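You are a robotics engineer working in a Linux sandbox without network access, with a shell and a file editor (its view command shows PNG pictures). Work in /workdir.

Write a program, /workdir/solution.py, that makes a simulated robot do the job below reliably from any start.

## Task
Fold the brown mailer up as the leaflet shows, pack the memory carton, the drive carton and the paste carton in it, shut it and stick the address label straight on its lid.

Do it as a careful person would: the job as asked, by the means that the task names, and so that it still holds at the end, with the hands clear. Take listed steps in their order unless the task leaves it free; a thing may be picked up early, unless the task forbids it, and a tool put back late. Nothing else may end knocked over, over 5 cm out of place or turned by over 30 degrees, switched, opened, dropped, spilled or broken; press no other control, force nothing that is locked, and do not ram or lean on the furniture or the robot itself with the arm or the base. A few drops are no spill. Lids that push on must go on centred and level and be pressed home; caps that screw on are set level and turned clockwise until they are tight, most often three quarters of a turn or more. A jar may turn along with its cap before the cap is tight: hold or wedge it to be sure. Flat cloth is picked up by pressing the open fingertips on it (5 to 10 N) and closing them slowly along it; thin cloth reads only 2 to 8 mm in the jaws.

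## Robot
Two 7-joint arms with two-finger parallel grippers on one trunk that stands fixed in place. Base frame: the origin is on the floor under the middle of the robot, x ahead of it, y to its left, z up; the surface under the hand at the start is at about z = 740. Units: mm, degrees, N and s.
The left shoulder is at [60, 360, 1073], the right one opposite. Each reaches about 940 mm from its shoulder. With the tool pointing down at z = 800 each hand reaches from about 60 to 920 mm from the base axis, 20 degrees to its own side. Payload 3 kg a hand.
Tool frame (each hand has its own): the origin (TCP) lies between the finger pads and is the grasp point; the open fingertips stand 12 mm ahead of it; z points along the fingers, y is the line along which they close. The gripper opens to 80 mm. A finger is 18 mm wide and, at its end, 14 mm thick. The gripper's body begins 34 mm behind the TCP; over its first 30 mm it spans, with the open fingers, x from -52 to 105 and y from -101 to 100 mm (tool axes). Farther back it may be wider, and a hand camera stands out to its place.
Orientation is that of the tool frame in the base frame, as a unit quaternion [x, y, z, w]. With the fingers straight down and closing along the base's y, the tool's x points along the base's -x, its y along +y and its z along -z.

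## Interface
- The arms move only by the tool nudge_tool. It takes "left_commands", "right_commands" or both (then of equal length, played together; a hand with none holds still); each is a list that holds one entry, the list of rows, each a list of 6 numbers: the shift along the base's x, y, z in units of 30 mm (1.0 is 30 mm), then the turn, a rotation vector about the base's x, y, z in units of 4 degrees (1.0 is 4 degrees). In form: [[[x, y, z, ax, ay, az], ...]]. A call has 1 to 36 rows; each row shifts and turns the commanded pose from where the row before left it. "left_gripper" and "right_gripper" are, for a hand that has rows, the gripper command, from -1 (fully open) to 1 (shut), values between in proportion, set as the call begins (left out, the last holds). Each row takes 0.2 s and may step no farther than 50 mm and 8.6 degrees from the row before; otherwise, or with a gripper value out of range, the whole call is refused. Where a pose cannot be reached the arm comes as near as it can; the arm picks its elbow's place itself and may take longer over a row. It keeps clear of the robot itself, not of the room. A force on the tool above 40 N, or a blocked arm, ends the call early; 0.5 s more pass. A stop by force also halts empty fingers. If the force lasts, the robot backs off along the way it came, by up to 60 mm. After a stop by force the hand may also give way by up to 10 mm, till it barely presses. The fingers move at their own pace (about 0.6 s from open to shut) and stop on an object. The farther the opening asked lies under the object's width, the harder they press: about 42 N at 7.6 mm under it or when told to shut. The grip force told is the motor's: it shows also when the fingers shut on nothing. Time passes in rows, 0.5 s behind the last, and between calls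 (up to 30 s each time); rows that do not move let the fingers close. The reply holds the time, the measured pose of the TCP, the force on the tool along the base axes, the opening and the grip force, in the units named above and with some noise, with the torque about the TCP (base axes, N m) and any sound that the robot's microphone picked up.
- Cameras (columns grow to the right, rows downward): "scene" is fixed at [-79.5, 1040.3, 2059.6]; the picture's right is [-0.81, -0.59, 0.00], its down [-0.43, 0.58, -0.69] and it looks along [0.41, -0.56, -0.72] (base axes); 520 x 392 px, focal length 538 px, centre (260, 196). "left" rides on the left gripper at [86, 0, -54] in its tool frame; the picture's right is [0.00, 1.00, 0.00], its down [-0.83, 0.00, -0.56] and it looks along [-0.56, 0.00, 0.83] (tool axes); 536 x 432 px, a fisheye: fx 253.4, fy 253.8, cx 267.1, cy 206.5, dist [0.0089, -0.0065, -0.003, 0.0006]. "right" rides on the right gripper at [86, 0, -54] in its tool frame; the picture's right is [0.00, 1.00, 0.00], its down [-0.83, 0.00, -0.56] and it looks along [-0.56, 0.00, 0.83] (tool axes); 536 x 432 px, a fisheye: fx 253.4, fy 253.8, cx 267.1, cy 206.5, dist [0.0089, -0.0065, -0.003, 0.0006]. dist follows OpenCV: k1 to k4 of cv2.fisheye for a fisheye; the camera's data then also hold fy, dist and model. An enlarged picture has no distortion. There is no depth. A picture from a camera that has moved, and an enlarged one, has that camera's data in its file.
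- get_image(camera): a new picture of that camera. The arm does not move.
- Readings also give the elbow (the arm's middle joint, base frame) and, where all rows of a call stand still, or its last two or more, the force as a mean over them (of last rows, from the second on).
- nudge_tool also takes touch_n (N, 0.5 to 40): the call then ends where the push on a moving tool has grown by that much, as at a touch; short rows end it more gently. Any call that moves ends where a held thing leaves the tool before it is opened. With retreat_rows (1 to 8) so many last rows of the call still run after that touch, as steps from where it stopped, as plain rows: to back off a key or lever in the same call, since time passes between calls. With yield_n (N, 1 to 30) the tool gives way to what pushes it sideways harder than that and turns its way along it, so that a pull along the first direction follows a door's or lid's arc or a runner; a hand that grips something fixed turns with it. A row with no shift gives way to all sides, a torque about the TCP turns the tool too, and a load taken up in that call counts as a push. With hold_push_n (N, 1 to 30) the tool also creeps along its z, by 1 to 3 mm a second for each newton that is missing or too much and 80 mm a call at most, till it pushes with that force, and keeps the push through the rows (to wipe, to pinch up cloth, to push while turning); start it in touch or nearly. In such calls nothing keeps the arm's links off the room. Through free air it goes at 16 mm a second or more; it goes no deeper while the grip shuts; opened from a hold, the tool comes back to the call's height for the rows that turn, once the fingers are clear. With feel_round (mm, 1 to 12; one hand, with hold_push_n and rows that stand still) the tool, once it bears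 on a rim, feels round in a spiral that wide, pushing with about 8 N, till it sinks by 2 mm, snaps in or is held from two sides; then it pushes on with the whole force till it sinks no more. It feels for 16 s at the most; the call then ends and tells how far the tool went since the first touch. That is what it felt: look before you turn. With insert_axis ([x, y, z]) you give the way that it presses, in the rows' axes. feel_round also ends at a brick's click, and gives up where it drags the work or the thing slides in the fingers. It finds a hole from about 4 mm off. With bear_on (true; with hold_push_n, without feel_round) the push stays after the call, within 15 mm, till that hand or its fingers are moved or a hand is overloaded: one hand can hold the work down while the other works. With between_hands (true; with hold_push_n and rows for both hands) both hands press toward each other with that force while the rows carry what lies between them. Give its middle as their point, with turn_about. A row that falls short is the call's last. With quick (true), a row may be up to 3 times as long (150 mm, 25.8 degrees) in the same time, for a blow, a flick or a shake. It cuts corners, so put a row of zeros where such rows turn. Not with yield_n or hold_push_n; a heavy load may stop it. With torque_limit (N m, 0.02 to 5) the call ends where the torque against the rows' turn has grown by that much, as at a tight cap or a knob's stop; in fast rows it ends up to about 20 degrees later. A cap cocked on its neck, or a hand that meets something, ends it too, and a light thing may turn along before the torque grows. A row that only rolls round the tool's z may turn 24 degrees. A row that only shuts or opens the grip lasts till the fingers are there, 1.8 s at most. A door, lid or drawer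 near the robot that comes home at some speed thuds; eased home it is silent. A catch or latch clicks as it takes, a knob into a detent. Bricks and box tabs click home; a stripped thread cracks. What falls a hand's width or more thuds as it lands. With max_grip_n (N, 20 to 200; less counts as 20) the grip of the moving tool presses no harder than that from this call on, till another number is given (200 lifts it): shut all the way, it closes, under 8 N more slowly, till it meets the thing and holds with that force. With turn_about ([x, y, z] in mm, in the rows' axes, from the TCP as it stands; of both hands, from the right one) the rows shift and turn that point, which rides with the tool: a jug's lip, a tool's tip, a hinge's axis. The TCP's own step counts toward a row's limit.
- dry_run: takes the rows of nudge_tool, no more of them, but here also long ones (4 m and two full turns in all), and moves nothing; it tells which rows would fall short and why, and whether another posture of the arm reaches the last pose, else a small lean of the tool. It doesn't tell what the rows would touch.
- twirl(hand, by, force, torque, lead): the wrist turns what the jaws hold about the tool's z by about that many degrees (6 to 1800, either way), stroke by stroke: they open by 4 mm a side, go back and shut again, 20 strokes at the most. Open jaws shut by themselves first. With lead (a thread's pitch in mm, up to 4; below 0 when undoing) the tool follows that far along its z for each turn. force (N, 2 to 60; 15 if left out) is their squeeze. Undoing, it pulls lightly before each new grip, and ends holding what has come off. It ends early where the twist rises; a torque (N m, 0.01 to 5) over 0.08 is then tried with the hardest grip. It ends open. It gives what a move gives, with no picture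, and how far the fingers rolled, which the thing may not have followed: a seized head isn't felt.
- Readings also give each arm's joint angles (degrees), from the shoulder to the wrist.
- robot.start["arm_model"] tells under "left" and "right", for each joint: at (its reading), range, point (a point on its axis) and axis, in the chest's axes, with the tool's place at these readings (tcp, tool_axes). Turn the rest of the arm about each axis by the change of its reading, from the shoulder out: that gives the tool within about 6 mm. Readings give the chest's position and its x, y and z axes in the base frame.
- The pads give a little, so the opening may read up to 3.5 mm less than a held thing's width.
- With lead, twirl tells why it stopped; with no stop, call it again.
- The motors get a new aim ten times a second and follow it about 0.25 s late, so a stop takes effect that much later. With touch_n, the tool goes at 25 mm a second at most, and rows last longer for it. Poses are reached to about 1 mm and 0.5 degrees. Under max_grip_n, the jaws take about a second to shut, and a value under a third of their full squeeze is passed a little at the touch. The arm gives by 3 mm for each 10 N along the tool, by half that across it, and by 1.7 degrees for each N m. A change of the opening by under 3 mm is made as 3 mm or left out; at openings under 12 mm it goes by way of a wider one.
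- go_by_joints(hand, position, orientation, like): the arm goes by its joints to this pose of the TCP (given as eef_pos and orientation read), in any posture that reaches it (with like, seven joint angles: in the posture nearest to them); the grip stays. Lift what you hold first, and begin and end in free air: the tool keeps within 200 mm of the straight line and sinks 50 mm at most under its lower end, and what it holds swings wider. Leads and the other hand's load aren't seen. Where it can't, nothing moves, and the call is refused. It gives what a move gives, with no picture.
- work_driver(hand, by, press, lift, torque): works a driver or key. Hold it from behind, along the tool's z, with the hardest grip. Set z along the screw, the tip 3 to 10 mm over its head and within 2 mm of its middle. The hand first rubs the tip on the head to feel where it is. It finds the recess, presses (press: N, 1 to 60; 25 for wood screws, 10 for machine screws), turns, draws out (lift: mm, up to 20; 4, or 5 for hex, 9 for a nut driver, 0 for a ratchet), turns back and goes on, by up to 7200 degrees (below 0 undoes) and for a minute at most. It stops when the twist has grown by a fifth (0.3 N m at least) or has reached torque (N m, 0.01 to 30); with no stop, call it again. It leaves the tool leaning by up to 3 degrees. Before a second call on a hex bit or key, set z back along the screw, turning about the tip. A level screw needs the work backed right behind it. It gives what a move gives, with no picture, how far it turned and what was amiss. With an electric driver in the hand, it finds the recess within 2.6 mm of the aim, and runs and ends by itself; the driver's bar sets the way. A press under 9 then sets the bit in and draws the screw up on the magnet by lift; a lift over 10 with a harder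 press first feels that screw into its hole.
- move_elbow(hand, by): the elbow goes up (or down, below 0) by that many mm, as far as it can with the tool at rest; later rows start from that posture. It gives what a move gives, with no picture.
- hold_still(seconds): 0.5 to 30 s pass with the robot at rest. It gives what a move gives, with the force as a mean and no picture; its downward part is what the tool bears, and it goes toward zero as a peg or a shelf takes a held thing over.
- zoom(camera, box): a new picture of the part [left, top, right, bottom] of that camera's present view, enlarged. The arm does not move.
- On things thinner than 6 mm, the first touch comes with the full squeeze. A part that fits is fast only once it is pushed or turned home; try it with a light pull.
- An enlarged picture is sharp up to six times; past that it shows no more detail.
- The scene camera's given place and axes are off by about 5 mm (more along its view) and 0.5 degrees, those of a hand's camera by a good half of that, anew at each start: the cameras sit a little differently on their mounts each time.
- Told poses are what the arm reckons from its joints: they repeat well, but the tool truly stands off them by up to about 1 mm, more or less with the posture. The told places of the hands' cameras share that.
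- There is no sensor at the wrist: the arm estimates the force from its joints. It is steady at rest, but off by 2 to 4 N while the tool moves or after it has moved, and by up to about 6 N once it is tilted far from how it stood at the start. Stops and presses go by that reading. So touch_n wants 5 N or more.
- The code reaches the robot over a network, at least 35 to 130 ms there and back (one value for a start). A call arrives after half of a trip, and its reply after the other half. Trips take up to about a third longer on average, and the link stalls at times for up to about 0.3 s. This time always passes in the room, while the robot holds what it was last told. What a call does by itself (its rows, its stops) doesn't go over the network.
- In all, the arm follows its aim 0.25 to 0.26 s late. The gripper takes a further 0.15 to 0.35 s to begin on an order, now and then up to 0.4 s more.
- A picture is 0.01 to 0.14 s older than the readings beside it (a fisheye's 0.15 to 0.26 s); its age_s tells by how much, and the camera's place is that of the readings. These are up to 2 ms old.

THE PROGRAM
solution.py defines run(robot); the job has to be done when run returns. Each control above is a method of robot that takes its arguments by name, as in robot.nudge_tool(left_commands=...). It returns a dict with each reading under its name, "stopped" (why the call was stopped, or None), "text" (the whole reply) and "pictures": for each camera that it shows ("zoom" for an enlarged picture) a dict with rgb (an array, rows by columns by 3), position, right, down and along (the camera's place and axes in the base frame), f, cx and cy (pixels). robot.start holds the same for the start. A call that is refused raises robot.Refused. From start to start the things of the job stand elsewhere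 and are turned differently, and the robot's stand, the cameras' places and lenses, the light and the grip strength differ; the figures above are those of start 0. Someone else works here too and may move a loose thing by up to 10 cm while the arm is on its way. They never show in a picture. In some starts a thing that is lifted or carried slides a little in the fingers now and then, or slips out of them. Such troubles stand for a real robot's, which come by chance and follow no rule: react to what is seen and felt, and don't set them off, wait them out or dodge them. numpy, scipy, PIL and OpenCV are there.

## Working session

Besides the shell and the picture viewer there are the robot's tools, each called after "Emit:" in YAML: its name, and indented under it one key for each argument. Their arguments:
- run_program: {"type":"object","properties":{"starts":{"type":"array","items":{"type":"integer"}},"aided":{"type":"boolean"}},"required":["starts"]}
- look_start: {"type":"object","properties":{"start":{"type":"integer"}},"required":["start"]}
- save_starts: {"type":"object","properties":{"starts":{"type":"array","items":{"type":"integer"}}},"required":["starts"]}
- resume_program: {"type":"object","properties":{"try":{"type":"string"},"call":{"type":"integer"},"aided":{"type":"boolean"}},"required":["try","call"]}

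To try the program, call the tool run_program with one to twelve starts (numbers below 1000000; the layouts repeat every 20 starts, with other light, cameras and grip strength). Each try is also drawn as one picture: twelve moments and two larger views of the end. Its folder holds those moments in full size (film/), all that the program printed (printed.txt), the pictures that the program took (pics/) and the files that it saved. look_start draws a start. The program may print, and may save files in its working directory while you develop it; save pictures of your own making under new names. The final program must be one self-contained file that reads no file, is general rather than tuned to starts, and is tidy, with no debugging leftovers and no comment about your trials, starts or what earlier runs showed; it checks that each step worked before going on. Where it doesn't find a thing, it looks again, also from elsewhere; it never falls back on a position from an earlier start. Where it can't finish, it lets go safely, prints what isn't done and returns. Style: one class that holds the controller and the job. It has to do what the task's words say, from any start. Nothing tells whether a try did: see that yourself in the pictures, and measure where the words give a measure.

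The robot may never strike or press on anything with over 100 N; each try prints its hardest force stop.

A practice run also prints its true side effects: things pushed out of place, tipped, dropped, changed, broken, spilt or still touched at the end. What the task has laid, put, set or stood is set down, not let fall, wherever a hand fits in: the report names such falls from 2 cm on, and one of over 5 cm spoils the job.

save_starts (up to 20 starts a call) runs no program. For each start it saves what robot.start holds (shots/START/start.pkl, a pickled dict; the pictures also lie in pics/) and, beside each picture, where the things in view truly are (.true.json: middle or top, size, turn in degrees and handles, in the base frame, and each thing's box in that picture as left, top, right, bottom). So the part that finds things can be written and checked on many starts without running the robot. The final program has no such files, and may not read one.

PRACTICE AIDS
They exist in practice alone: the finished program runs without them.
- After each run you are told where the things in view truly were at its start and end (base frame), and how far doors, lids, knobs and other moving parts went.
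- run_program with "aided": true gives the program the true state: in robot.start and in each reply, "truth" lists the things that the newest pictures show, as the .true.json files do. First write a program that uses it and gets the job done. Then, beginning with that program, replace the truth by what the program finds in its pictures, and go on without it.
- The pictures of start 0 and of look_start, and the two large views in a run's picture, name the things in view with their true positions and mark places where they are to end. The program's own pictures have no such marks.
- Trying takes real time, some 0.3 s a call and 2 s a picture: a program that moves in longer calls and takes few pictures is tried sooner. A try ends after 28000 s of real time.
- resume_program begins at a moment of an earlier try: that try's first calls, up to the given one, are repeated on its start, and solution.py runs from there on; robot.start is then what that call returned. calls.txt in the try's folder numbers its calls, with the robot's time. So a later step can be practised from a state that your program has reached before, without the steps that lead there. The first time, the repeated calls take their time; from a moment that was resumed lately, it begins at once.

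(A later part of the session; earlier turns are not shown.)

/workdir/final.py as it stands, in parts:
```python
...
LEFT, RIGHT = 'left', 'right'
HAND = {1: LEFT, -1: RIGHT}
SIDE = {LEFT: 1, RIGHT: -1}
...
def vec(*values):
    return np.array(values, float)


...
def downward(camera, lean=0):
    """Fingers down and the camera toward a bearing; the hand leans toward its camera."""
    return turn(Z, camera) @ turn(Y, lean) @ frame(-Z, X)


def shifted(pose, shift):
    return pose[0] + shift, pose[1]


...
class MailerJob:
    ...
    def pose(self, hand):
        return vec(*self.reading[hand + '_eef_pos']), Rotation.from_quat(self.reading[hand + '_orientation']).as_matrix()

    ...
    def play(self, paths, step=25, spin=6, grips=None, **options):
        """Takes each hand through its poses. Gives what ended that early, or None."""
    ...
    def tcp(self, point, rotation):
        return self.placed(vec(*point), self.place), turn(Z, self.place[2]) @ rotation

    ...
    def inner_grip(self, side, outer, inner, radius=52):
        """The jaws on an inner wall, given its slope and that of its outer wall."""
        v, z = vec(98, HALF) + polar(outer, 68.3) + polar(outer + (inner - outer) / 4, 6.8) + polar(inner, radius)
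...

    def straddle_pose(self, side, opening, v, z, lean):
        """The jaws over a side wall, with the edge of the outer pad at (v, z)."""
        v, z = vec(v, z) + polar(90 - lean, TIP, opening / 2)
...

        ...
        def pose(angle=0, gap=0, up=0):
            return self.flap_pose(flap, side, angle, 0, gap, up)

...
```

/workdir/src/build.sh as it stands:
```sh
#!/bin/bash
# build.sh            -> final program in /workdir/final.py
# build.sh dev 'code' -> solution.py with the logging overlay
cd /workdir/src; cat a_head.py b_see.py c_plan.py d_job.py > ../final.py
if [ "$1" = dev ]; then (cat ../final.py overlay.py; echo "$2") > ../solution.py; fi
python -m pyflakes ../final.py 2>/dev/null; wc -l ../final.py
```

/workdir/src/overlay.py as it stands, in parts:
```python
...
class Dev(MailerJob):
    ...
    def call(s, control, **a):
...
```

```bash
cd /workdir/src; sed -i "s/j{f(s.reading\[h + '_joint angles'\]\[2:\])}\"/j{f(s.reading[h + '_joint angles'])} e{f(s.reading[h + '_elbow'])}\"/" overlay.py
cat > x1.py <<'EOF'
def run(robot):
    j=Dev(robot); j.place=vec(480,40,0); rec=[]
    def note(tag): rec.append((tag,{k:v for k,v in j.reading.items() if k.startswith(('left','right'))},dict(j.aim)))
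    up=lambda p:shifted(p,Z*130)
    def tour(tag):
        for pts in ([(45,230,90,22)],[(45,205,24,22)],):
            j.play({h:[up(j.straddle_pose(s,*p)) for p in pts] for s,h in HAND.items()}); note(tag)
        for sl in ((2,66),(24,82),(50,99),(70,109),(50,95)):
            j.play({h:[shifted(up(j.inner_grip(s,*sl)),Y*s*60)] for s,h in HAND.items()},12); note(tag)
        for p in ((58,240,120,35),(58,150,38,45),(58,150,52,12),(58,150,37,0)):
            j.play({h:[up(j.straddle_pose(s,*p))] for s,h in HAND.items()},12); note(tag)
        j.play({h:[j.tcp((60,s*255,280),downward(s*90))] for s,h in HAND.items()},48,8.5); note(tag)
        j.play({h:[j.tcp((0,s*240,280),downward(180))] for s,h in HAND.items()},48,8.5); note(tag)
    j.play({h:[j.tcp((0,s*240,280),downward(180))] for s,h in HAND.items()},48,8.5); note('start')
    tour('up')
    for h in SIDE:
        r=j.call('move_elbow',hand=h,by=-230); j.aim[h]=j.pose(h); print(r['text'][-300:] if h==LEFT else '')
    note('elbow'); tour('out'); tour('out2')
    pickle.dump(rec,open('rec.pkl','wb'))
EOF
./build.sh dev "$(cat x1.py)"
```

```text
1448 ../final.py
```

Emit:
run_program:
  starts: [100]
  aided: true

```text
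start 100: the program ran to its end; ended at 76 s after 42 calls; force stops 0; side effects: none; picture: runs/074_start100/film.png
truly, at the start (base frame, mm): brown mailer middle [460.0, 103.0, 741.0], turned -86.0 degrees; memory carton middle [522.0, -199.0, 748.0], turned -25.0 degrees; brown mailer inside top [464.0, 103.0, 743.0], turned -86.0 degrees; drive carton middle [653.0, -192.0, 748.0], turned -8.0 degrees; paste carton middle [651.0, -65.0, 748.0], turned -176.0 degrees; address label middle [608.0, 363.0, 815.0], turned -102.0 degrees; brown mailer left wall top middle [448.0, 272.0, 741.0], turned to 0.0 degrees (shut 90.0, open 0.0); brown mailer left inner wall middle [446.0, 309.0, 741.0], turned to 0.0 degrees (shut 90.0, open 0.0); brown mailer left outer wall middle [451.0, 235.0, 741.0], turned to -0.0 degrees (shut 90.0, open 0.0); brown mailer left back ear middle [540.0, 228.0, 741.0], turned to 0.0 degrees (shut 90.0, open 0.0); label feeder middle [647.0, 354.0, 777.0], turned -102.0 degrees; brown mailer left front ear middle [363.0, 216.0, 741.0], turned to -0.0 degrees (shut 90.0, open 0.0); brown mailer left lid wing middle [631.0, 227.0, 741.0], turned to 0.0 degrees (shut 90.0, open 0.0); brown mailer right inner wall middle [473.0, -104.0, 741.0], turned to 0.0 degrees (shut 90.0, open 0.0); brown mailer back wall middle [550.0, 109.0, 741.0], turned to -0.0 degrees (shut 90.0, open 0.0); brown mailer right wall top middle [471.0, -67.0, 741.0], turned to 0.0 degrees (shut 90.0, open 0.0)
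truly, at the end (base frame, mm): brown mailer middle [460.0, 103.0, 741.0], turned -86.0 degrees; memory carton middle [522.0, -199.0, 748.0], turned -25.0 degrees; brown mailer inside top [464.0, 103.0, 743.0], turned -86.0 degrees; drive carton middle [653.0, -192.0, 748.0], turned -8.0 degrees; paste carton middle [651.0, -65.0, 748.0], turned -176.0 degrees; address label middle [608.0, 363.0, 815.0], turned -102.0 degrees; brown mailer left wall top middle [448.0, 272.0, 741.0], turned to 0.0 degrees (shut 90.0, open 0.0); brown mailer left inner wall middle [446.0, 309.0, 741.0], turned to 0.0 degrees (shut 90.0, open 0.0); brown mailer left outer wall middle [451.0, 235.0, 741.0], turned to -0.0 degrees (shut 90.0, open 0.0); brown mailer left back ear middle [540.0, 228.0, 741.0], turned to 0.0 degrees (shut 90.0, open 0.0); brown mailer right inner wall middle [473.0, -104.0, 741.0], turned to 0.0 degrees (shut 90.0, open 0.0); label feeder middle [647.0, 354.0, 777.0], turned -102.0 degrees; brown mailer right wall top middle [471.0, -67.0, 741.0], turned to 0.0 degrees (shut 90.0, open 0.0); brown mailer left front ear middle [363.0, 216.0, 741.0], turned to -0.0 degrees (shut 90.0, open 0.0); brown mailer left lid wing middle [631.0, 227.0, 741.0], turned to 0.0 degrees (shut 90.0, open 0.0); brown mailer right outer wall middle [468.0, -30.0, 741.0], turned to -0.0 degrees (shut 90.0, open 0.0)
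truly, parts that move: brown mailer left wall top turns from 90 (shut) to 0 (open) degrees: 0 at the start, 0 to 0 on the way, 0 at the end; brown mailer left inner wall turns from 90 (shut) to 0 (open) degrees: 0 at the start, 0 to 0 on the way, 0 at the end; brown mailer left outer wall turns from 90 (shut) to 0 (open) degrees: -0 at the start, -0 to -0 on the way, -0 at the end; brown mailer left back ear turns from 90 (shut) to 0 (open) degrees: 0 at the start, 0 to 0 on the way, 0 at the end; brown mailer left front ear turns from 90 (shut) to 0 (open) degrees: -0 at the start, -0 to -0 on the way, -0 at the end; brown mailer left lid wing turns from 90 (shut) to 0 (open) degrees: 0 at the start, 0 to 0 on the way, 0 at the end; brown mailer right inner wall turns from 90 (shut) to 0 (open) degrees: 0 at the start, 0 to 0 on the way, 0 at the end; brown mailer back wall turns from 90 (shut) to 0 (open) degrees: -0 at the start, -0 to -0 on the way, -0 at the end
-0.6]
right_wrist_torque: [-0.12, -0.06, 0.01]
right_grip_width: 79.9
right_finger_force: 0.0
right_joint angles: [24.9, -13.4, -4.0, 141.5, -1.5, 52.0, 22.1]
right_elbow: [68.1, -362.1, 1398.9]
chest position: [0.0, 0.1, 1073.1]
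chest axes: [[1.0, -0.0001, 0.0], [0.0001, 1.0, 0.0], [0.0, 0.0, 1.0]]
```

```bash
cd /workdir; wc -l src/*.py dev/*.py; cat src/a_head.py
```

```text
   254 src/a_head.py
   317 src/b_see.py
    90 src/c_plan.py
   787 src/d_job.py
    44 src/mock.py
   142 src/overlay.py
    23 src/t1.py
    15 src/t2.py
    17 src/t3.py
     9 src/t4.py
    21 src/t5.py
    22 src/t6.py
    28 src/t7.py
    16 src/t8.py
    19 src/x1.py
     9 dev/data.py
    24 dev/e1.py
    22 dev/e10.py
    29 dev/e11.py
    30 dev/e12.py
    19 dev/e13.py
     8 dev/e14.py
     8 dev/e15.py
    14 dev/e16.py
    27 dev/e17.py
     7 dev/e18.py
     8 dev/e19.py
    12 dev/e2.py
     6 dev/e20.py
    25 dev/e21.py
    14 dev/e22.py
    15 dev/e23.py
    22 dev/e24.py
    26 dev/e25.py
    15 dev/e26.py
     5 dev/e27.py
    21 dev/e28.py
    10 dev/e29.py
    29 dev/e3.py
    15 dev/e30.py
    11 dev/e31.py
    24 dev/e32.py
     7 dev/e33.py
     4 dev/e34.py
    19 dev/e35.py
    27 dev/e4.py
    23 dev/e5.py
    40 dev/e6.py
    24 dev/e7.py
    15 dev/e8.py
    36 dev/e9.py
   112 dev/geo.py
    30 dev/layouts.py
   125 dev/lib.py
    25 dev/maps.py
    16 dev/mont.py
   294 dev/steps.py
   106 dev/steps_old.py
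   100 dev/steps_x.py
    14 dev/vis.py
  3276 total
"""Folds the mailer, packs the three cartons, shuts the lid and sticks the address label on it.

Lengths are in mm and angles in degrees. A pose is (position, rotation matrix) in the base frame,
and a place is (x, y, heading) on the table. The mailer's frame has its origin on the table under
the middle of its floor, u toward the lid and v to the left. A side is 1 for left and -1 for right.
"""
import itertools

import cv2
import numpy as np
from scipy import ndimage
from scipy.spatial.transform import Rotation

LEFT, RIGHT = 'left', 'right'
HAND = {1: LEFT, -1: RIGHT}
SIDE = {LEFT: 1, RIGHT: -1}
X, Y, Z = np.eye(3)
TABLE = 740.0
TIP = 12.0
HALF = 1.35


def vec(*values):
    return np.array(values, float)


def unit(vector):
    return vector / np.linalg.norm(vector)


def turn(axis, degrees):
    return Rotation.from_rotvec(np.radians(degrees) * axis).as_matrix()


def polar(degrees, along=1.0, across=0.0):
    c, s = np.cos(np.radians(degrees)), np.sin(np.radians(degrees))
    return vec(along * c - across * s, along * s + across * c)


def bearing(vector):
    return np.degrees(np.arctan2(vector[1], vector[0]))


def rising(degrees):
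    """The direction that rises from +u by an angle."""
    return turn(-Y, degrees) @ X


def frame(z, x):
    z = unit(z)
    x = unit(x - z * (x @ z))
    return np.column_stack([x, np.cross(z, x), z])


def downward(camera, lean=0):
    """Fingers down and the camera toward a bearing; the hand leans toward its camera."""
    return turn(Z, camera) @ turn(Y, lean) @ frame(-Z, X)


def shifted(pose, shift):
    return pose[0] + shift, pose[1]


def ramp(values, low, high):
    return np.clip((values - low) / (high - low), 0, 1)


def wrap(degrees):
    return (degrees + 180) % 360 - 180


def oblong(u0, u1, v0, v1):
    return [(u0, v0), (u1, v0), (u1, v1), (u0, v1)]


def mirrored(corners, su, sv):
    return [(su * u, sv * v) for u, v in corners]


EAR = [(59, 95.2), (59, 145), (65, 148), (107, 148), (121, 124), (123.3, 95.2)]
WING = [(128, 87), (130, 100), (138, 115), (153, 132), (174, 147), (208, 147), (228, 87)]
TUCK = [(234, 83), (278, 83), (291, 76), (296.5, 63)]
FRONT = [(-56.5, 95.2), (-125.3, 95.2), (-125.3, 12), (-116, 5)]
# name: parent, a point of the crease, the crease's axis, outline on the flat blank
PANELS = {
    'floor': (None, None, None, oblong(-56.5, 56.5, -98, 98)),
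    'front': ('floor', (-56.5, 0), Y, FRONT + mirrored(FRONT, 1, -1)[::-1]),
    'back': ('floor', (56.5, 0), -Y, oblong(56.5, 124.5, -95.2, 95.2)),
    'lid': ('back', (124.5, 0), -Y, oblong(124.5, 234, -87, 87)),
    'tuck': ('lid', (234, 0), -Y, TUCK + mirrored(TUCK, 1, -1)[::-1]),
}
for _side, _name in HAND.items():
    PANELS.update({f'{_name} {part}': (parent, (0, _side * crease), _side * X, mirrored(corners, 1, _side))
                   for part, parent, crease, corners in (
                       ('front ear', 'front', 95.2, mirrored(EAR, -1, 1)),
                       ('back ear', 'back', 95.2, EAR),
                       ('wing', 'lid', 87, WING),
                       ('outer', 'floor', 98, oblong(-58.5, 58.5, 98, 166.3)),
                       ('top', f'{_name} outer', 166.3, oblong(-54.5, 54.5, 166.3, 173.1)),
                       ('inner', f'{_name} top', 173.1, [(-54, 173.1), (54, 173.1), (51, 240.5), (-51, 240.5)]))})
# How a flat flap on the left is lifted by its edge: the point of its crease, the bearing and distance of the
# edge from there, the bearing of the camera, the hand's lean, and how far it moves aside after the first lift.
FLAPS = {
    'front': ((-56.5, 22), 180, 69, 90, 10, 58),
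    'back ear': ((86, 95.2), 90, 53.3, 90, 8, 0),
    'wing': ((191, 87), 90, 60, 90, 8, 0),
    'inner': ((0, 169.7), 90, 70.8, 180, 0, 0),
}
LID_HINGE = vec(56.5, 0, 69.35)
LID_LENGTH = 109.5
FORK_LEAN = 52
# name: size, its v in the box, and the roll that keeps the outer finger off the wall
CARTONS = {'memory': ((85, 46, 16), 43, 6), 'drive': ((98, 40, 16), -46, -6), 'paste': ((90, 28, 17), -3, 0)}
LABEL_HEIGHT = 75.0
LABEL_V = -18.0
LABEL_PITCH = 50

CELL = 5.0
GRID = np.stack(np.meshgrid(np.arange(100, 1100, CELL), np.arange(-650, 750, CELL), [TABLE], indexing='ij'), axis=-1)[:, :, 0]
RIGHT_SHOULDER = vec(60, -360)
REACH = 775
WORK_PLACE = vec(485, 40, 0)
# In the mailer's frame: the blank, where the hands' bodies and the fingers come down to the height of the
# feeder and of a carton, and where the box and its upright lid keep a hand from a carton.
BLANK = [panel[3] for panel in PANELS.values()]
HANDS = [oblong(-200, 190, -200, 198), oblong(-200, 104, -275, 272), oblong(-110, 56, -362, 362)]
FINGERS = [oblong(70, 102, -176, 0), oblong(175, 207, -175, 0), oblong(-14, 14, -278, 0)]
BESIDE_BOX = [oblong(-20, 130, -258, 0), oblong(-130, 0, -210, 0)]


class MailerJob:
    def __init__(self, robot):
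        self.robot = robot
        self.reading = dict(robot.start)
        self.aim = {hand: self.pose(hand) for hand in SIDE}
        self.mounts = {hand: np.zeros(6) for hand in SIDE}
        self.rims = {name: self.outline([(*corner, HALF) for corner in panel[3]]) for name, panel in PANELS.items()}
        self.clicks = 0
        self.place = None
        self.folds = dict.fromkeys(PANELS, 0.0)
        self.holder = self.held_by = self.anchor = None
        self.cartons = {}
        self.carried = None
        self.label = None
        self.near_edge = self.right_edge = self.back = None
        self.work_place = None

    # ---- Controller ----

    def call(self, control, **arguments):
        try:
            reply = getattr(self.robot, control)(**arguments)
        except self.robot.Refused as refusal:
            raise RuntimeError(f'{control} was refused: {refusal}') from None
        self.reading.update(reply)
        self.clicks += reply['text'].partition('heard:')[2].partition('\n')[0].count('click')
        return reply

    def pose(self, hand):
        return vec(*self.reading[hand + '_eef_pos']), Rotation.from_quat(self.reading[hand + '_orientation']).as_matrix()

    def opening(self, hand):
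        return self.reading[hand + '_grip_width']

    def force(self, hand):
        return vec(*self.reading[hand + '_contact_force'])

    @staticmethod
    def rows(poses, step, spin):
        """Rows that lead through the poses, none longer than the step or turning more than the spin."""
        rows = []
        for (start, before), (end, after) in zip(poses, poses[1:]):
            shift, twist = end - start, Rotation.from_matrix(after @ before.T).as_rotvec(degrees=True)
            count = max(1, int(np.ceil(max(np.linalg.norm(shift) / step, np.linalg.norm(twist) / spin) - 1e-6)))
            rows += [np.r_[shift / 30 / count, twist / 4 / count].tolist()] * count
        return rows

    def play(self, paths, step=25, spin=6, grips=None, **options):
        """Takes each hand through its poses. Gives what ended that early, or None."""
        rows = {hand: self.rows([self.aim[hand], *poses], step, spin) for hand, poses in paths.items()}
        count = max(len(entry) for entry in rows.values())
        options.update({hand + '_gripper': float(1 - opening / 40) for hand, opening in (grips or {}).items() if opening is not None})
        for first in range(0, count, 36):
            for hand, entry in rows.items():
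                options[hand + '_commands'] = [(entry + [[0.0] * 6] * count)[first:min(first + 36, count)]]
            reply = self.call('nudge_tool', **options)
            if reply['stopped']:
                break
        trouble = reply['stopped']
        for hand, poses in paths.items():
            position, rotation = self.pose(hand)
            off = np.linalg.norm(position - poses[-1][0])
            skew = np.degrees(Rotation.from_matrix(rotation @ poses[-1][1].T).magnitude())
            astray = np.linalg.norm(self.force(hand)) < 5 and (off > 2.5 or skew > 2)
            short = 'short by' in reply['text']
            self.aim[hand] = (position, rotation) if reply['stopped'] or short or astray else poses[-1]
            if short and (off > 8 or skew > 6):
                trouble = trouble or f'the {hand} arm falls short'
        return trouble

    def move(self, hand, poses, step=25, spin=6, grip=None, **options):
        trouble = self.play({hand: poses}, step, spin, {hand: grip}, **options)
        if trouble:
            raise RuntimeError(trouble)

    def shift(self, hand, shift, step=35):
        self.move(hand, [shifted(self.aim[hand], shift)], step)

    def grip(self, hand, opening, rows=2, **options):
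        self.move(hand, [self.aim[hand]] * rows, grip=opening, **options)

    def wait(self, seconds):
        self.call('hold_still', seconds=seconds)

    def winding(self, hand, pose):
        """The way to a pose that turns the camera round the side on which the wrist has room."""
        start, middle = self.aim[hand], 95 * SIDE[hand]
        change = wrap(bearing(pose[1][:, 0]) - middle) - wrap(bearing(start[1][:, 0]) - middle)
        return [((start[0] + pose[0]) / 2, turn(Z, change / 2) @ start[1]), pose] if abs(change) > 150 else [pose]

    def hop(self, hand, pose, height=100, grip=None, step=25):
        """Goes up, across with the fingertips at that height or more, and down to a pose."""
        def lifted(low):
            return shifted(low, Z * max(TABLE + TIP + height - low[0][2], 0))

        if self.aim[hand][0][2] < TABLE + TIP + height - 1:
            self.move(hand, [lifted(self.aim[hand])], 45)
        self.move(hand, self.winding(hand, lifted(pose)), 48, 8.5, grip)
        if pose[0][2] < TABLE + TIP + height - 1:
            self.move(hand, [pose], step)

    def push(self, hand, axis, force, poses):
        """Goes through the poses, one a row, keeping up a push along the axis. Gives the push at the end."""
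        self.call('nudge_tool', **{hand + '_commands': [self.rows(poses, 50, 8.6)]}, hold_push_n=force, insert_axis=axis.tolist())
        pushing = -self.force(hand) @ axis
        self.aim[hand] = self.pose(hand)[0] + axis * max(pushing, 0) * 0.35, poses[-1][1]
        return pushing

    def press_down(self, hand, force, rows=8):
        return self.push(hand, -Z, force, [self.aim[hand]] * rows)

    def swing(self, hand, pose, like):
        """Goes to a pose by the joints, into the posture nearest to the given angles."""
        reply = self.call('go_by_joints', hand=hand, position=pose[0].tolist(),
                          orientation=Rotation.from_matrix(pose[1]).as_quat().tolist(), like=like)
        self.aim[hand] = self.pose(hand)
        if reply['stopped']:
            raise RuntimeError(reply['stopped'])

    def picture(self, hand):
        """A view from a hand's camera, taken once the arm has settled."""
        self.wait(0.5)
        return self.develop(hand, self.call('get_image', camera=hand)['pictures'][hand])
```

```bash
cd /workdir; cat src/d_job.py | head -420
```

```text
    # ---- Poses on the mailer ----

    def tcp(self, point, rotation):
        return self.placed(vec(*point), self.place), turn(Z, self.place[2]) @ rotation

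    def tip(self, point, rotation):
        return self.tcp(vec(*point) - TIP * rotation[:, 2], rotation)

    def along(self, direction):
        return turn(Z, self.place[2]) @ direction

    def local(self, point):
        return (point - vec(*self.place[:2], TABLE)) @ turn(Z, self.place[2])

    def pin_pose(self, u, v, lean, height):
        return self.tip((u, v, 2 * HALF + polar(lean, 9)[1] + height), downward(np.sign(v) * 90, lean))

    def flap_pose(self, flap, side, angle, under=0, gap=0, up=0):
        """The shut fingertips at the free edge of a flap that stands at an angle, or so far under that edge."""
        (u, v), outward, length, camera, lean, aside = FLAPS[flap]
        narrow = outward == camera
        edge = polar(angle, length, -HALF) - polar(max(angle, 90 if narrow else 105), under)
        u, v = vec(u, v + (aside if under else 0)) + polar(outward, edge[0] + gap + (8 if narrow else 12.5))
        return self.tip((u, side * v, HALF + edge[1] + up), downward(side * camera, np.interp(angle, (50, 100), (0, lean))))

    def flap_axis(self, flap, side, angle):
        """From the free edge of a flap toward its crease."""
        flat, up = polar(angle)
        return -self.along(vec(*polar(side * FLAPS[flap][1], flat), up))

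    def front_pose(self, side, angle, radius=57):
        out, up = polar(angle, radius)
        return self.tcp((-56.5 - out, side * 65, HALF + up), turn(Y, angle - 90) @ downward(side * 90, 15))

    def ear_pose(self, side, angle, height=40):
        """One finger of the half-open hand behind a front ear."""
        out, back = polar(angle, 38, -HALF)
        return self.tip((back - 84.5 + np.interp(angle, (75, 105), (-18, 0)), side * (104 + out), height), downward(side * 90, 12))

    def wing_grip(self, back, wing, bend=0, radius=47):
        """The jaws on the right wing, by which the back wall is first raised."""
        lid = rising(back + bend)
        flat, up = polar(wing)
        out = -flat * Y + up * rising(back + bend + 90)
        return self.tcp(vec(56.5, -87.5, HALF) + 68 * rising(back) + 66 * lid + radius * out, frame(-out, -lid))

    def corner_pose(self, side, back, lid, away=0, slant=36, v=74, radius=93):
        """The jaws on a side edge of the lid."""
        up = rising(back + lid)
        c, s = polar(slant)
        fingers = -(c * side * Y + s * up)
        return self.tip(vec(56.5, side * v, HALF) + 68 * rising(back) + radius * up - away * fingers, frame(fingers, s * side * Y - c * up))

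    def inner_grip(self, side, outer, inner, radius=52):
        """The jaws on an inner wall, given its slope and that of its outer wall."""
        v, z = vec(98, HALF) + polar(outer, 68.3) + polar(outer + (inner - outer) / 4, 6.8) + polar(inner, radius)
        return self.tcp((0, side * v, z), turn(X, side * (inner - 90)) @ downward(180, 8))

    def straddle_pose(self, side, opening, v, z, lean):
        """The jaws over a side wall, with the edge of the outer pad at (v, z)."""
        v, z = vec(v, z) + polar(90 - lean, TIP, opening / 2)
        return self.tcp((-6, side * v, z), turn(X, -side * lean) @ downward(180, 8))

    def wing_pose(self, side, angle, radius=38, gap=0):
        """The shut fingers lie behind a wing of the upright lid."""
        rotation = frame(vec(0, *polar(15, -1)) * (1, side, 1), -Z)
        normal, out = vec(*polar(side * angle), 0), vec(*polar(side * (angle + 90)), 0)
        gap += HALF + 9 * abs(rotation[:, 0] @ normal) + 14 * abs(rotation[:, 1] @ normal)
        return self.tip(LID_HINGE + (0, side * 87, 66) + radius * out + gap * normal, rotation)

    def tuck_grip(self, tuck, away=0, sink=0):
        """The right jaws on the side edge of the tuck flap of the upright lid."""
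        position, rotation = self.corner_pose(-1, 90, 0, away, 15, 68, 151)
        ridge, bend = self.placed(LID_HINGE + LID_LENGTH * Z, self.place), turn(self.along(-Y), tuck)
        return ridge + bend @ (position - ridge) - sink * Z, bend @ rotation

    def tuck_pose(self, tuck, gap=0):
        """The front finger of the forked left hand lies on the tuck flap of the upright lid."""
        rotation, normal = turn(Y, FORK_LEAN) @ downward(90), rising(tuck)
        gap += HALF + 9 * abs(rotation[:, 0] @ normal) + 7 * abs(rotation[:, 1] @ normal)
        return self.tip(LID_HINGE + (0, 14, LID_LENGTH) + 43 * rising(90 + tuck) + gap * normal + 39 * rotation[:, 1], rotation)

    def fork_pose(self, lid, opening, lean=None, reach=61.7):
        """The jaws astride the ridge of lid and tuck; the rear fingertip lies on the lid, so far from the ridge."""
        rotation = turn(Y, FORK_LEAN - lid if lean is None else lean) @ downward(90)
        point = LID_HINGE + 14 * Y + (LID_LENGTH - reach) * rising(90 + lid) + HALF * rising(lid)
        return self.tip(point - opening / 2 * rotation[:, 1], rotation)

    # ---- Holding the mailer ----

    def planar(self, hand):
        position, rotation = self.pose(hand)
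        return vec(*(position + TIP * rotation[:, 2])[:2], bearing(rotation[:, 1]))

    def hold(self, hand, by):
        self.holder, self.held_by, self.anchor = hand, by, (self.planar(hand), self.place)

    def follow(self):
        """The mailer goes where the hand that holds it goes."""
        (then, place), now = self.anchor, self.planar(self.holder)
        change = wrap(now[2] - then[2])
        self.place = vec(*(now[:2] + polar(change, *(place - then)[:2])), wrap(place[2] + change))

    def hover(self, hand, pose, height, grip, folds=()):
        """Hops to pose() and looks at the mailer from there, again and again if it has been moved."""
        for _ in range(4):
            self.hop(hand, pose(), height, grip)
            if self.look(hand, folds=folds) < 12:
                return
            if self.held_by == 'pin':
                break
        raise RuntimeError('the mailer has moved')

    def away(self, hand, height=180):
        """Takes a hand to its side of the mailer, from where it sees all of it."""
        heading = np.clip(self.place[2], -30, 30)
        position = self.placed(vec(60, SIDE[hand] * 255, height), (*self.place[:2], heading))
        self.hop(hand, (position, downward(heading + SIDE[hand] * 90)), height - 70)

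    def bear(self, hand):
        """Sets the push of a pinning hand to 25 N."""
        self.shift(hand, (self.force(hand) - 25 * Z) * (0.4, 0.4, 0.36), 3)

    def pin(self, hand, u, v, lean):
        """Holds the blank down with both fingertips."""
        self.move(hand, [self.pin_pose(u, v, lean, 4)], 30)
        self.move(hand, [self.pin_pose(u, v, lean, -9)], 4)
        self.bear(hand)
        self.hold(hand, 'pin')

    def put_pin(self, hand, u, v, lean):
        self.hover(hand, lambda: self.pin_pose(u, v, lean, 100), 100, 80)
        self.pin(hand, u, v, lean)

    def renew_hold(self):
        """A force stop makes both hands give way."""
        if self.held_by == 'pin' and self.force(self.holder)[2] < 15:
            self.aim[self.holder] = self.pose(self.holder)
            self.bear(self.holder)
            self.bear(self.holder)

    def release(self, away=70):
        hand = self.holder
        if self.held_by == 'pin':
            self.follow()
            self.move(hand, [(self.pose(hand)[0] + away * Z, self.aim[hand][1])], 35)
        else:
            self.grip(hand, 44)
            self.shift(hand, -away * self.aim[hand][1][:, 2])
        self.holder = self.held_by = None

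    def clamp(self, hand, what):
        self.grip(hand, 0)
        if not 1.2 < self.opening(hand) < 7:
            raise RuntimeError(f'the {what} is not in the jaws')

    # ---- Folding ----

    def loosen(self, hand, flap, side, force):
        """Pushes on the edge of a flat flap and lifts it, so that it stays open by a finger's width."""
        def pose(angle=0, gap=0, up=0):
            return self.flap_pose(flap, side, angle, 0, gap, up)

        self.move(hand, [pose(0, -14, 6)], 30)
        self.move(hand, [pose(0, -14)], 3)
        level = self.pose(hand)[0][2] - pose(up=2 * HALF)[0][2]
        self.move(hand, [pose(0, -14, 6), pose(0, 6, 6)], 10)
        for _ in range(4):
            self.renew_hold()
            low, pushing = pose(0, 6, level + 0.65), 0
            if not self.play({hand: [shifted(low, 2 * Z), low, low]}, 8):
                error = self.pose(hand)[0][2] - low[0][2]
                if abs(error) > 0.8:
                    self.shift(hand, -error / 2 * Z)
                self.push(hand, self.flap_axis(flap, side, 0), force, [low] * 7)
                self.follow()
            if not self.reading['stopped']:
                pushing = self.push(hand, self.flap_axis(flap, side, 20), force,
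                                    [pose(angle) for angle in (0, 1.5, 4, 7, 10, 14, 18, 22, 26, 30, 34, 38, 42, 42, 42)])
                self.follow()
            height = self.local(self.pose(hand)[0])[2] - 8
            clear = self.pose(hand)[0] - 7 * self.flap_axis(flap, side, 0) + 3 * Z, self.aim[hand][1]
            self.move(hand, [clear, pose(0, 0, 0.8 * height + 4), pose(0, 7, 0.4 * height + 4)])
            self.aim[hand] = self.pose(hand)[0], self.aim[hand][1]
            self.follow()
            if pushing > 3.5:
                return level
        raise RuntimeError(f'the {flap} does not come up')

    def bend(self, hand, flap, side, level, top, dwell, press=0):
        """Gets under a loosened flap and bends it far enough over for it to spring back to where it should stand."""
        def pose(angle, under=11, gap=0, up=0):
            return self.flap_pose(flap, side, angle, under, gap, up)

        low = pose(0, 0.01, 5, level + 2.5)
        self.move(hand, [low], 20)
        self.push(hand, self.flap_axis(flap, side, 0), 8, [low] * 8)
        self.push(hand, self.flap_axis(flap, side, 10), 8, [pose(angle, 10) for angle in (9, 12, 16, 21, 27, 33, 39, 45, 51, 57)])
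        if self.reading['stopped']:
            raise RuntimeError(self.reading['stopped'])
        self.follow()
        self.move(hand, [pose(angle) for angle in (*range(70, top, 8), top)], 13)
        if press:
            self.push(hand, self.flap_axis(flap, side, 60), press, [self.aim[hand]] * 16)
        self.wait(dwell)
        self.move(hand, [pose(angle) for angle in np.linspace(top, top / 2, 4)[1:]] + [pose(top / 2, 1, 12, 15)], 28)
        self.follow()

    def lift_flap(self, flap, side, force, top, dwell):
        hand, name = HAND[side], f'{HAND[side]} {flap}'
        self.renew_hold()
        self.hover(hand, lambda: self.flap_pose(flap, side, 0, 0, -14, 100), 100, 0, [name])
        level = self.loosen(hand, flap, side, force) if self.folds[name] < 10 else 0
        self.bend(hand, flap, side, level, top, dwell)
        self.folds[name] = 0.56 * top

    def check_fold(self, hand, name, least):
        self.away(hand)
        self.look(hand, folds=[name])
        if self.folds[name] < least:
            raise RuntimeError(f'the {name} is not folded')

    def raise_front(self):
        if self.folds['front'] > 70:
            return
        facing = 1 if abs(self.place[2]) < 90 else -1
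        cramped = self.gaps(self.zone([oblong(40, 140, 0, facing * 172)]), self.feeder_rim(), self.place).min() < 12
        worker, holder = (LEFT, RIGHT) if cramped or self.place[2] < -20 else (RIGHT, LEFT)
        side = SIDE[worker] * facing
        for _ in range(3):
            self.play({holder: self.winding(holder, self.pin_pose(60, -side * 38, 20, 90)),
                       worker: self.winding(worker, self.flap_pose('front', side, 0, 0, -14, 100))}, 48, 8.5, {holder: 80, worker: 0})
            if self.look(LEFT, RIGHT) < 12:
                break
        self.pin(holder, 60, -side * 38, 20)
        if self.look(worker) > 12:
            raise RuntimeError('the mailer has moved')
        level = self.loosen(worker, 'front', side, 10) if self.folds['front'] < 10 else 0
        self.release(10)
        self.pin(holder, 120, -side * 42, 18)
        self.bend(worker, 'front', side, level, 134, 3, 26)
        self.folds['front'] = 86
        self.release(100)
        self.away(holder)
        self.check_fold(worker, 'front', 70)

    def take_front(self, side):
        hand = HAND[side]
        if self.holder == hand:
            return
        if self.holder:
            self.release()
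        self.away(HAND[-side])
        self.hover(hand, lambda: self.front_pose(side, 86, 125), 110, 44)
        self.move(hand, [self.front_pose(side, 86)])
        self.clamp(hand, 'front wall')
        self.folds['front'] = 86
        self.hold(hand, 'front')

    def carry_blank(self, route):
        """Slides the blank by its front wall."""
        self.take_front(-1)
        position, rotation = self.aim[RIGHT]
        poses = [(self.placed(self.local(position), place) + Z, turn(Z, place[2] - self.place[2]) @ rotation) for place in route]
        self.move(RIGHT, poses[:-1] + [shifted(poses[-1], -Z)], 12, 4)
        self.follow()

    def fold_front_ear(self, side):
        hand, name = HAND[side], f'{HAND[side]} front ear'
        self.take_front(-side)
        self.hover(hand, lambda: self.ear_pose(side, -32, 100), 100, 50)
        self.move(hand, [self.ear_pose(side, -32)], 30)
        self.move(hand, [self.ear_pose(side, angle) for angle in range(-10, 125, 12)], 20)
        self.move(hand, [self.tip((-51.3, side * 69, 40), turn(Y, -3) @ downward(side * 90, 12))] * 3, 8, grip=20)
        self.wait(3)
        self.move(hand, [self.ear_pose(side, angle) for angle in (122, 100, 85)] + [self.ear_pose(side, 85, 90)], 20, grip=50)
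        self.folds[name] = 87
        self.check_fold(hand, name, 60)

    def pin_beside(self, side, u):
        """The hand on one side pins the lid's root while the other one works."""
        if (self.holder, self.held_by) != (HAND[side], 'pin'):
            if self.holder:
                self.release()
            self.away(HAND[-side])
            self.put_pin(HAND[side], u, side * 58, 10)

    def fold_back_ear(self, side):
        self.pin_beside(-side, 100 if side > 0 else 135)
        self.lift_flap('back ear', side, 9, 150, 3)
        self.check_fold(HAND[side], f'{HAND[side]} back ear', 60)

    def raise_back(self):
        """Creases the back wall by way of the right wing, and ends with the right hand holding the lid upright."""
        if self.folds['back'] > 25:
            return
        if self.folds['right wing'] < 40:
            self.pin_beside(1, 135)
            self.lift_flap('wing', -1, 9, 105, 2)
            self.check_fold(RIGHT, 'right wing', 40)
            self.release()
        self.put_pin(LEFT, 0, 200, 5)
        self.hover(RIGHT, lambda: self.wing_grip(0, 62, radius=95), 100, 44)
        self.move(RIGHT, [self.wing_grip(0, 62)], 20)
        self.clamp(RIGHT, 'wing')
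        self.move(RIGHT, [self.wing_grip(back, np.interp(back, (0, 80), (62, 0)), min(5, back / 2))
                          for back in (5, 10, 15, 20, 28, 36, 44, 52, 60, 68, 76, 84, 91)], 25, 8.5)
        self.wait(3)
        self.move(RIGHT, [self.wing_grip(back, np.interp(back, (44, 85), (25, 0)), 2) for back in range(84, 43, -8)], 28, 8.5)
        self.folds.update({'back': 42, 'right wing': 24})
        self.grip(RIGHT, 76, 3)
        self.move(RIGHT, [self.corner_pose(-1, 42, 2, 0, 15, 124, 76), self.corner_pose(-1, 42, 2, 0, 34, 104, 88),
                          self.corner_pose(-1, 42, 2)], 20, 8)
        self.stand_lid()
        self.release(100)
        self.hold(RIGHT, 'lid')

    def stand_lid(self):
        """Takes the corner of the slanting lid, brings the back wall upright and stands it on the table."""
        self.clamp(RIGHT, 'lid')
        self.move(RIGHT, [self.corner_pose(-1, back, np.interp(back, (42, 60), (2, 10)))
                          for back in np.linspace(self.folds['back'], 88, 7)[1:]], 25, 8.5)
        self.press_down(RIGHT, 9)
        self.folds.update({'back': 88, 'lid': 10, 'right wing': 2})

    def take_lid(self, side):
        """The hand on one side takes the lid's corner, if need be from the other hand."""
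        hand, other = HAND[side], self.holder
        if other == hand:
            return
        back, lid = (87, 8) if other else (self.folds['back'], self.folds['lid'])
        self.hover(hand, lambda: self.corner_pose(side, back, lid, 70), 150, 50 if back > 75 else 76)
        self.move(hand, [self.corner_pose(side, back, lid)], 20)
        if back < 75:
            self.stand_lid()
        else:
            self.clamp(hand, 'lid')
            if other:
                self.grip(other, 44)
            self.move(hand, [self.corner_pose(side, 89, 1)], 5)
            self.press_down(hand, 9)
            self.folds.update(back=90, lid=0)
        self.hold(hand, 'lid')
        if other:
            behind = self.corner_pose(-side, 89, 1, v=122, radius=74)
            spread = shifted(behind, self.along(40 * X))
            self.move(other, [self.corner_pose(-side, 89, 1, v=105, radius=100), behind, spread, spread, spread], 15)
            self.move(other, [behind, self.corner_pose(-side, 89, 1, 60, v=122, radius=74)])

    def crease_wall(self, side):
        """Raises a side wall by its inner wall, which leaves both standing half way."""
        hand = HAND[side]
        if self.folds[f'{hand} inner'] < 35:
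            self.lift_flap('inner', side, 8, 112, 1)
        self.move(hand, [self.straddle_pose(side, 45, 230, 90, 22)], 30, grip=45)
        self.move(hand, [self.straddle_pose(side, 45, 205, 24, 22), self.inner_grip(side, 2, 66)], 15)
        self.grip(hand, 20)
        self.clamp(hand, 'inner wall')
        self.move(hand, [self.inner_grip(side, *slopes) for slopes in
                         ((12, 74), (24, 82), (35, 90), (50, 99), (60, 104), (70, 109), (80, 113), (90, 116))], 12)
        self.wait(3.5)
        self.move(hand, [self.inner_grip(side, *slopes) for slopes in ((75, 108), (60, 100), (50, 95))], 15)
        self.folds.update({f'{hand} outer': 46, f'{hand} inner': 46})
        self.grip(hand, 58, 3)
        self.move(hand, [self.inner_grip(side, 50, 95, 100)])

    def seat_wall(self, side):
        """Pinches the doubled wall and presses it down till its tabs click into the floor."""
        hand = HAND[side]
        self.play({hand: [self.straddle_pose(side, 9, 99.4, 33, 0)] * 4}, grips={hand: 0})
        self.press_down(hand, 20, 7)
        self.aim[hand] = seated = self.pose(hand)
        self.play({hand: [shifted(seated, -6 * Z)] + [shifted(seated, -9 * Z)] * 4}, grips={hand: 12.5})
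        self.aim[hand] = self.pose(hand)
        self.play({hand: [self.aim[hand]] * 3}, grips={hand: 30})

    def fold_wall(self, side):
        hand = HAND[side]

        def jaws(opening, *path):
            return [self.straddle_pose(side, opening, *point) for point in path]

        self.take_lid(-side)
        if self.folds[f'{hand} outer'] < 25:
            self.crease_wall(side)
        self.clicks = 0
        self.move(hand, jaws(58, (240, 120, 35), (215, 50, 45)), 30, grip=58)
        self.move(hand, jaws(58, (150, 38, 45)), 12)
        self.move(hand, jaws(58, (124, 44, 42), (110, 50, 34)), 10)
        self.move(hand, jaws(58, (100, 55, 25), (98.5, 52, 12)), 8)
        self.play({hand: jaws(40, (98.5, 46, 5), (98.5, 37, 0))}, 8, grips={hand: 40})
        self.play({hand: jaws(24, (99, 34, 0))}, 8, grips={hand: 24})
        self.seat_wall(side)
        for _ in range(2):
            if self.clicks >= 2:
                break
            self.play({hand: jaws(32, (99.4, 33, 5), (99.4, 32, 10), (99.4, 32, 10))}, 8, grips={hand: 32})
            self.push(hand, -Z, 22, jaws(32, *((99.4, 32, lean) for lean in (10, 10, 10, 10, 10, 10, 8, 6, 4, 2, 0, 0, 0, 0))))
            self.play({hand: jaws(26, (99.4, 33, 0)) * 2}, 6, grips={hand: 26})
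            self.seat_wall(side)
        self.play({hand: [shifted(self.pose(hand), 6 * Z)] * 3}, 4, grips={hand: 40})
        self.shift(hand, 70 * Z, 25)
        self.folds.update({f'{hand} outer': 90, f'{hand} top': 90, f'{hand} inner': 90,
                           f'{hand} front ear': 90, f'{hand} back ear': 90, 'front': 88})
        self.move(hand, [self.tcp((-25, side * 130, 140), self.aim[hand][1]), self.tcp((-25, side * 260, 160), self.aim[hand][1])], 45)
        self.check_fold(hand, f'{hand} outer', 75)

    # ---- Cartons ----

    def seek(self, hand, find, place):
        """Finds a thing near its last place, else from higher up and from elsewhere."""
        views = []
        for x, y, z in [(None, None, None), (*place[:2], 1010), (450, SIDE[hand] * 250, 1080), (650, SIDE[hand] * 250, 1050), (500, 0, 1080)]:
            if x:
                self.play({hand: [shifted(self.aim[hand], Z * max(1010 - self.aim[hand][0][2], 0))]}, 48)
                self.play({hand: self.winding(hand, (vec(min(x, 750), y, z), downward(180, -15)))}, 48, 8.5, {hand: 80})
            views = views[-1:] + [self.picture(hand)]
            found, score = find(views, place, 320 if x else 115)
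            if score > 0.5:
```

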